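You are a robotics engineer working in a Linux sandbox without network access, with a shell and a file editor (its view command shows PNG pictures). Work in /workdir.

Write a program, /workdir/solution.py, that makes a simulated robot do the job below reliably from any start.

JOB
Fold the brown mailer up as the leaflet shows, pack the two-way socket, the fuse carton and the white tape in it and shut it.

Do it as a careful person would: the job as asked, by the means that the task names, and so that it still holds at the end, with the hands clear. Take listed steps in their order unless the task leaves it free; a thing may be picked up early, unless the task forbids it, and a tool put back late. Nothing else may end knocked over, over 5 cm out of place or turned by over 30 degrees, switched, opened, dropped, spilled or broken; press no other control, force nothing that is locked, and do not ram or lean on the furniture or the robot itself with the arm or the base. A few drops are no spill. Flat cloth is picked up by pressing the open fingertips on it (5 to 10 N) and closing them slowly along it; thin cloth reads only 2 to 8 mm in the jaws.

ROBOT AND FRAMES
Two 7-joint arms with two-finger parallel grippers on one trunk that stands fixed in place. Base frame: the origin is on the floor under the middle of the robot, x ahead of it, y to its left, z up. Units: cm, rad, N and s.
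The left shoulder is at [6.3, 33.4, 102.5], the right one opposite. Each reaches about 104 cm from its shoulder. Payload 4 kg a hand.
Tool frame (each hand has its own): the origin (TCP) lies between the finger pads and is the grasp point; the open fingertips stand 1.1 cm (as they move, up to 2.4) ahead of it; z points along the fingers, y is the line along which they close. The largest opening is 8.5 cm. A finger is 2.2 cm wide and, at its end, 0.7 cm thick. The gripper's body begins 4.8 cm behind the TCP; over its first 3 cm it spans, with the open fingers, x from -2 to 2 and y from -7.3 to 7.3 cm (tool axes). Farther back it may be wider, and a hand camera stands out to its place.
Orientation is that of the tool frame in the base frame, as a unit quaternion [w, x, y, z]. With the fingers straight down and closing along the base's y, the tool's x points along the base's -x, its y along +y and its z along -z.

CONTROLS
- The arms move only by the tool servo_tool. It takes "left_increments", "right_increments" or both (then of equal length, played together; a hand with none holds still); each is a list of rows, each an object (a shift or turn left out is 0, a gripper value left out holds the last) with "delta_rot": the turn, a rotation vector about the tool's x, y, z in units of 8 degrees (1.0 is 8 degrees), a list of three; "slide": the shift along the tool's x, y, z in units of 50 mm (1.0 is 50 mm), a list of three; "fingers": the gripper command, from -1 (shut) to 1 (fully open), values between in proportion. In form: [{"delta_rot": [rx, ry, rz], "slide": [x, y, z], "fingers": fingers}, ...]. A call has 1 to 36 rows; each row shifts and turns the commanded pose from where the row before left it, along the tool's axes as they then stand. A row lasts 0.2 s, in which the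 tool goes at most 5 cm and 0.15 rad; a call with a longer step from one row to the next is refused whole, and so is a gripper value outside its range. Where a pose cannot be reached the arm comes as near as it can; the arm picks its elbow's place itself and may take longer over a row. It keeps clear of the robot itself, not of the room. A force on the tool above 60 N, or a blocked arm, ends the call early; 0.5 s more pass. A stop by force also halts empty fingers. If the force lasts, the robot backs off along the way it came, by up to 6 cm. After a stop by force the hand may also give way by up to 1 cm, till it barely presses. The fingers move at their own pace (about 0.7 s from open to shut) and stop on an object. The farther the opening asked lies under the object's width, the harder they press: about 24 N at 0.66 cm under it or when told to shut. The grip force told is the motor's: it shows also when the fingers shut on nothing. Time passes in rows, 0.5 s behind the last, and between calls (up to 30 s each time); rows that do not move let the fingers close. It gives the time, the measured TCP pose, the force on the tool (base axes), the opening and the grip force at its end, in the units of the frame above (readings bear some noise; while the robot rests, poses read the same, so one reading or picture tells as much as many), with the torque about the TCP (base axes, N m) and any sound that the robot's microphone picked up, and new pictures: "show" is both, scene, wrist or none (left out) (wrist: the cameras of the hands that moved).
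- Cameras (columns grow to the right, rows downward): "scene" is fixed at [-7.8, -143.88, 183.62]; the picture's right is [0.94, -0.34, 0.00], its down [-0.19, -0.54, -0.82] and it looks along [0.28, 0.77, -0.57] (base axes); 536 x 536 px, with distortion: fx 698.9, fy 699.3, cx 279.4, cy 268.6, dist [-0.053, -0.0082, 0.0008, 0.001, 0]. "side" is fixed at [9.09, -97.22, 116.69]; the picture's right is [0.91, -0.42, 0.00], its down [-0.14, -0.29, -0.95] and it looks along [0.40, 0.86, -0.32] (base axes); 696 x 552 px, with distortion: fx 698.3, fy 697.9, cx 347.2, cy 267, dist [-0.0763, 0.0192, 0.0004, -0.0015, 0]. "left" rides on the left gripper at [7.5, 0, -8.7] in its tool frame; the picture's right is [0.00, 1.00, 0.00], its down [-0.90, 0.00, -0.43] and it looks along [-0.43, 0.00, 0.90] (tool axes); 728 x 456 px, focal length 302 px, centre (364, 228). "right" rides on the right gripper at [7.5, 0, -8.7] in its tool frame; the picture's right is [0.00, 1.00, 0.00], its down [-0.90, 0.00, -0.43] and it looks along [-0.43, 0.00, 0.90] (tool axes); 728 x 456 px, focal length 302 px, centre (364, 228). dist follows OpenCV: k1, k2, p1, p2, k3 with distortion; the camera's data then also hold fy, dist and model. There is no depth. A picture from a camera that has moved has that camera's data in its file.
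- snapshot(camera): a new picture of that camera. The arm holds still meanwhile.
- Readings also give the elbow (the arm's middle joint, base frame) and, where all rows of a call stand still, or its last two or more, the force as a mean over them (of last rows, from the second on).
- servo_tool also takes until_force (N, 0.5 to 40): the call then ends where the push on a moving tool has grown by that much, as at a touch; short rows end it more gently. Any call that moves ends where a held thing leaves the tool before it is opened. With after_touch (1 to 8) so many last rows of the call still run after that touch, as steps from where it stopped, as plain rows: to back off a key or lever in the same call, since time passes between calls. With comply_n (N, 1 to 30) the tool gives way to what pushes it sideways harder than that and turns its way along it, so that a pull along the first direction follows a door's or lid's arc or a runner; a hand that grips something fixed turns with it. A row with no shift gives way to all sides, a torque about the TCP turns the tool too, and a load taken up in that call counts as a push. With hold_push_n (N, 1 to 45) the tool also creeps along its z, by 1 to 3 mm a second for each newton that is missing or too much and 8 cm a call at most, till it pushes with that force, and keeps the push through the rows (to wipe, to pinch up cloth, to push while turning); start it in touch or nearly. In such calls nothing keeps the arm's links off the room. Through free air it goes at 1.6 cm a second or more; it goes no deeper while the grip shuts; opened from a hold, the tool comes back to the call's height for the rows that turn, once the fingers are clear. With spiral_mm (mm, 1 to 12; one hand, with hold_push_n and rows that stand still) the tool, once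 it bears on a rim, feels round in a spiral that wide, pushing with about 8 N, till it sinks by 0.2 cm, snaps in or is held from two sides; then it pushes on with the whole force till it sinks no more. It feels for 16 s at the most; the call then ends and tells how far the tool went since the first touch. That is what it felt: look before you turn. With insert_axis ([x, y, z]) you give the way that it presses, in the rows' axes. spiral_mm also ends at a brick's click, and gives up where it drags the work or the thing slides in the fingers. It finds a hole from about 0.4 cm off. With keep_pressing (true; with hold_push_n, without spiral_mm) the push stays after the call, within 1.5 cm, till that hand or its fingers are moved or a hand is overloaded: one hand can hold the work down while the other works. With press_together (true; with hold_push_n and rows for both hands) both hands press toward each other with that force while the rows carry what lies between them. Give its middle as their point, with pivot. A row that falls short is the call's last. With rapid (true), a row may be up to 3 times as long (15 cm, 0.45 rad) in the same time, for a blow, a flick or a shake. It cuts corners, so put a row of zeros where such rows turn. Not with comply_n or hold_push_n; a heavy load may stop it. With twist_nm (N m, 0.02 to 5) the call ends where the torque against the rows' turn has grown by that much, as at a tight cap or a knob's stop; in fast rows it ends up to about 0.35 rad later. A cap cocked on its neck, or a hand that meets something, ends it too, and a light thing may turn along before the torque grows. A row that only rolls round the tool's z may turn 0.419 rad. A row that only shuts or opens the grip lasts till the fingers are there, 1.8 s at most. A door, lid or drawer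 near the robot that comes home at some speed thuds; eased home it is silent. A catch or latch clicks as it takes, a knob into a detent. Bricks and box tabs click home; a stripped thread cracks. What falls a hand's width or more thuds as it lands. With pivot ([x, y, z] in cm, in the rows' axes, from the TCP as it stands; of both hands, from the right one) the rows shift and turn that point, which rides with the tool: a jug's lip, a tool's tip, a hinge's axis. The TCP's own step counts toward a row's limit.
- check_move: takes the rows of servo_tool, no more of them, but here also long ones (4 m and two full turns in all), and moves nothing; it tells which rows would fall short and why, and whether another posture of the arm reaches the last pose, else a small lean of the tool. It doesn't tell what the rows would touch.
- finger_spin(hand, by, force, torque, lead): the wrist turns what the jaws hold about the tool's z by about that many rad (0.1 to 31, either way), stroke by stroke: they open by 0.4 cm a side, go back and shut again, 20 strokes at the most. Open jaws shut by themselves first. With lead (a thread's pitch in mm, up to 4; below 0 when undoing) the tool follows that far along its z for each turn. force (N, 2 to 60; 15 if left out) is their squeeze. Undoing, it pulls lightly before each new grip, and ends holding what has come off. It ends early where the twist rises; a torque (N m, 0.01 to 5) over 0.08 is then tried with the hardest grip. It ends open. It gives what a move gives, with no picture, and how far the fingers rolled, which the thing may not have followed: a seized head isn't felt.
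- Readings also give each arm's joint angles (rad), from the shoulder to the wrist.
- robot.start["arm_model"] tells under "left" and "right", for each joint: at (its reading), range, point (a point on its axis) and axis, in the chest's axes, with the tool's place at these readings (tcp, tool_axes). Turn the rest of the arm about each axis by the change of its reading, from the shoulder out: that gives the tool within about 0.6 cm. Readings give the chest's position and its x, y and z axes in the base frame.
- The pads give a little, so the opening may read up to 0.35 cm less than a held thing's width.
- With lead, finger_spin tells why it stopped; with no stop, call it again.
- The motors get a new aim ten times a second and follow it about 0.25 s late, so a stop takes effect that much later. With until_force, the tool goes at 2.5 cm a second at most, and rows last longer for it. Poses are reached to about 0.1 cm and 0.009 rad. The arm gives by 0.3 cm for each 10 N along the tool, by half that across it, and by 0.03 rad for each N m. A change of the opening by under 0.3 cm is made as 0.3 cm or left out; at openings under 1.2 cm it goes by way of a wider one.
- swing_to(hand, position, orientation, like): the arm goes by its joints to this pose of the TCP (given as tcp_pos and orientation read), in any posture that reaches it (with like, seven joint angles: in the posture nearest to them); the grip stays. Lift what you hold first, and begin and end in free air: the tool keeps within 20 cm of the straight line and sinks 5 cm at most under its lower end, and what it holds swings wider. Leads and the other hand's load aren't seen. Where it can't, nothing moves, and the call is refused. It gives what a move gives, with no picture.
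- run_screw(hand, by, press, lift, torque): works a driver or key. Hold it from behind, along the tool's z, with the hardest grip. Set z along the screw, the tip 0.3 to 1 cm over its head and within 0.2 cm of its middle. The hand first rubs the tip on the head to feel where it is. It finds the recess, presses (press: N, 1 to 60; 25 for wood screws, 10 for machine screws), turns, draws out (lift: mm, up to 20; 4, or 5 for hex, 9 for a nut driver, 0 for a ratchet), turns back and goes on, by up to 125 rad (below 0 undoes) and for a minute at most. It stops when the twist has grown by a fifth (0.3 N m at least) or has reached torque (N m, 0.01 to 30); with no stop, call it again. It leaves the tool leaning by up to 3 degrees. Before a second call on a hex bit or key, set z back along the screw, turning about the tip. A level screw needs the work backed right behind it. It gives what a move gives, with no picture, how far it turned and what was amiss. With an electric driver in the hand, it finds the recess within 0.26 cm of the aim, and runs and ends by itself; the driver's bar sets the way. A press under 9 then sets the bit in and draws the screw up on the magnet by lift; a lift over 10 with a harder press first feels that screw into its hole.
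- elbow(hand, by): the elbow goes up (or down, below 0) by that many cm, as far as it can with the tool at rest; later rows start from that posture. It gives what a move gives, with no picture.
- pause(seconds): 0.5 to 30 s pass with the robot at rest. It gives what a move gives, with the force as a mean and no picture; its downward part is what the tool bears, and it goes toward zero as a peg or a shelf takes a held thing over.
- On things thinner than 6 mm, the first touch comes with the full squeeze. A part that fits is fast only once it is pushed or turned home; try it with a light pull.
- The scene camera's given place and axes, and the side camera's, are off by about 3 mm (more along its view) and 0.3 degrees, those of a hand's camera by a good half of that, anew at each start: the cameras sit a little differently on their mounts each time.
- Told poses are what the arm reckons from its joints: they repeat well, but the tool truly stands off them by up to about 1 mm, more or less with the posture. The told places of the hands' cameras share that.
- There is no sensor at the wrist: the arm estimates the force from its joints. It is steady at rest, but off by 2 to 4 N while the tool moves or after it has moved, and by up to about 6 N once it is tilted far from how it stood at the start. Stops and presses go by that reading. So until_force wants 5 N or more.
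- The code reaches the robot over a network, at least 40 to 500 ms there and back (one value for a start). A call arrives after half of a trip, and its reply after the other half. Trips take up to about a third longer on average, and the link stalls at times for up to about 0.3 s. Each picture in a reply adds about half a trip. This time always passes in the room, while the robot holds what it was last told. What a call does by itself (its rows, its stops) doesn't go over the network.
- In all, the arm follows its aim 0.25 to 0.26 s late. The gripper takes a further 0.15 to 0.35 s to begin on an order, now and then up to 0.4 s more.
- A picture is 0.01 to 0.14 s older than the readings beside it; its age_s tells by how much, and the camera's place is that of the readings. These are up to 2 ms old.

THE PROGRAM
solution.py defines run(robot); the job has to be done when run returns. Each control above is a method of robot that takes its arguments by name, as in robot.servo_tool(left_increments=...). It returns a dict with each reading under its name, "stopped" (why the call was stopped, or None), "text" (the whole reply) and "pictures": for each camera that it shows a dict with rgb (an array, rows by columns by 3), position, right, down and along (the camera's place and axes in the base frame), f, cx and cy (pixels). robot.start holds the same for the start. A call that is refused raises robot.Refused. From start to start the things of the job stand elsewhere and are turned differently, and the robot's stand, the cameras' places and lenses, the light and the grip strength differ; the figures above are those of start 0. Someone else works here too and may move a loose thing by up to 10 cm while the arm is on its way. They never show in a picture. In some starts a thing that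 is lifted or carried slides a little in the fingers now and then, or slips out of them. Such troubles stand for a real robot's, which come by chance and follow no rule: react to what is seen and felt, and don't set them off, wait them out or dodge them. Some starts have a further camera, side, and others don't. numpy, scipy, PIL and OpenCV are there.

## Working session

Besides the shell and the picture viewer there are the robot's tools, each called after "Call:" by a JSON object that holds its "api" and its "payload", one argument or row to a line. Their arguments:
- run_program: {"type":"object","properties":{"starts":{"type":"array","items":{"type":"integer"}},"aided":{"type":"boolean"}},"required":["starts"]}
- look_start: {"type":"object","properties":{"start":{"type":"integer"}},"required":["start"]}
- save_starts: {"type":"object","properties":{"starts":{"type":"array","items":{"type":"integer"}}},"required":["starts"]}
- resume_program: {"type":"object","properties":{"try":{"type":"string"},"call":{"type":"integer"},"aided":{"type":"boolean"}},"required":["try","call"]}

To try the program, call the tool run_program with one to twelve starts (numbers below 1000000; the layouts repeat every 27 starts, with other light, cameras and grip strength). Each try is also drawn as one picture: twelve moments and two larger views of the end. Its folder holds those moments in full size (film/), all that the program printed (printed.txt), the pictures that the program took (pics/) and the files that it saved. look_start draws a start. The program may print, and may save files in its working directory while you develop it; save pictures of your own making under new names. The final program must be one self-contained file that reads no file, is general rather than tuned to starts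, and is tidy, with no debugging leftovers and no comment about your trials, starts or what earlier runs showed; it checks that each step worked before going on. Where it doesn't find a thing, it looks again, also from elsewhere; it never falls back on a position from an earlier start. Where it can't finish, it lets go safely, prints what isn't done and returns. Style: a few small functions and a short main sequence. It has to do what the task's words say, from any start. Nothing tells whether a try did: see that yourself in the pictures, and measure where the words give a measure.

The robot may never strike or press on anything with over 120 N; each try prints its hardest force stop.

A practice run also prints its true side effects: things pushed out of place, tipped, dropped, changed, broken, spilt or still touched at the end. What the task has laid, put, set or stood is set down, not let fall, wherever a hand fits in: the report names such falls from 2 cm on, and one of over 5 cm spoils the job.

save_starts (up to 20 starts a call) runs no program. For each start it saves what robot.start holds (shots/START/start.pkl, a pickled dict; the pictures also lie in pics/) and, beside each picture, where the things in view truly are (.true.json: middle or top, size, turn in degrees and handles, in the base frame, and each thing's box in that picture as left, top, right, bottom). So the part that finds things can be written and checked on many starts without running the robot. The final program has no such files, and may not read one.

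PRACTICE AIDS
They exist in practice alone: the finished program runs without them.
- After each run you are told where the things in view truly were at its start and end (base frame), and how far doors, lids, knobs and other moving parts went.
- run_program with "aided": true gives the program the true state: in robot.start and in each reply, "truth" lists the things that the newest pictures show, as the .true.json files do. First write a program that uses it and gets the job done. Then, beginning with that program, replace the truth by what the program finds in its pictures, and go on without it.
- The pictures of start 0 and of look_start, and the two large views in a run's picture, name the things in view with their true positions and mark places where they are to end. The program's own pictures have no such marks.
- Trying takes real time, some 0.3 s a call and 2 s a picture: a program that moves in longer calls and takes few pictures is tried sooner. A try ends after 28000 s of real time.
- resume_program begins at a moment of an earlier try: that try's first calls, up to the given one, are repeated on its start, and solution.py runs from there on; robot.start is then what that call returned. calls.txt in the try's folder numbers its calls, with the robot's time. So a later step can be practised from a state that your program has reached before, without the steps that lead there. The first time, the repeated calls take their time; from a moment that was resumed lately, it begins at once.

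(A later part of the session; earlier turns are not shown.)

View /tmp/e.png

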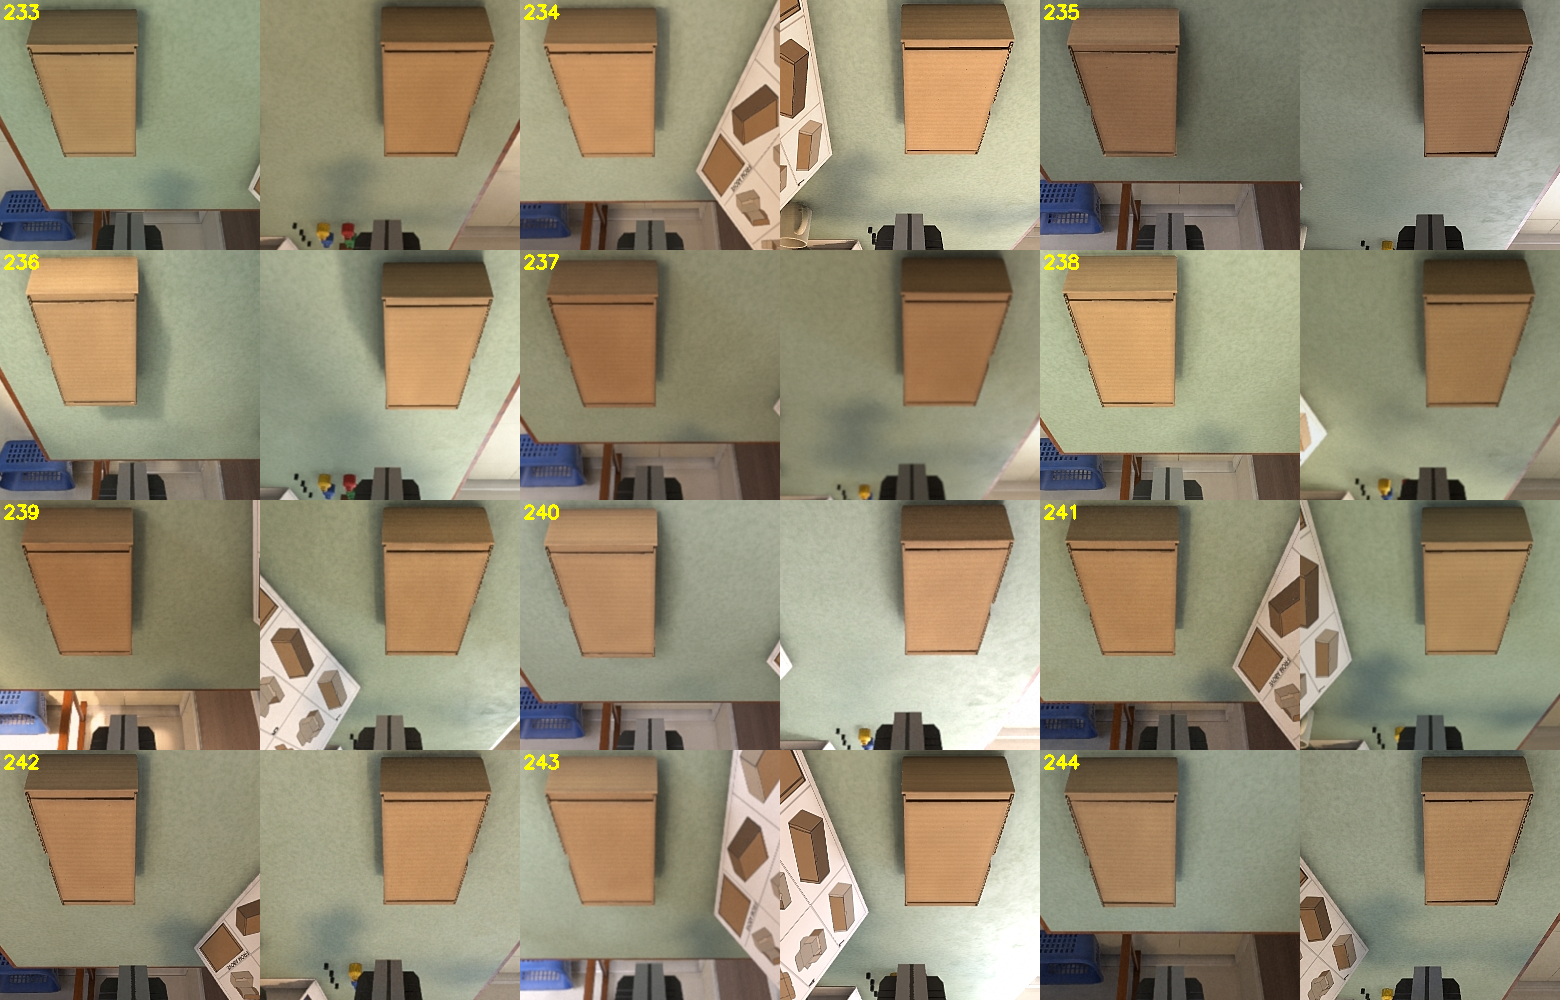

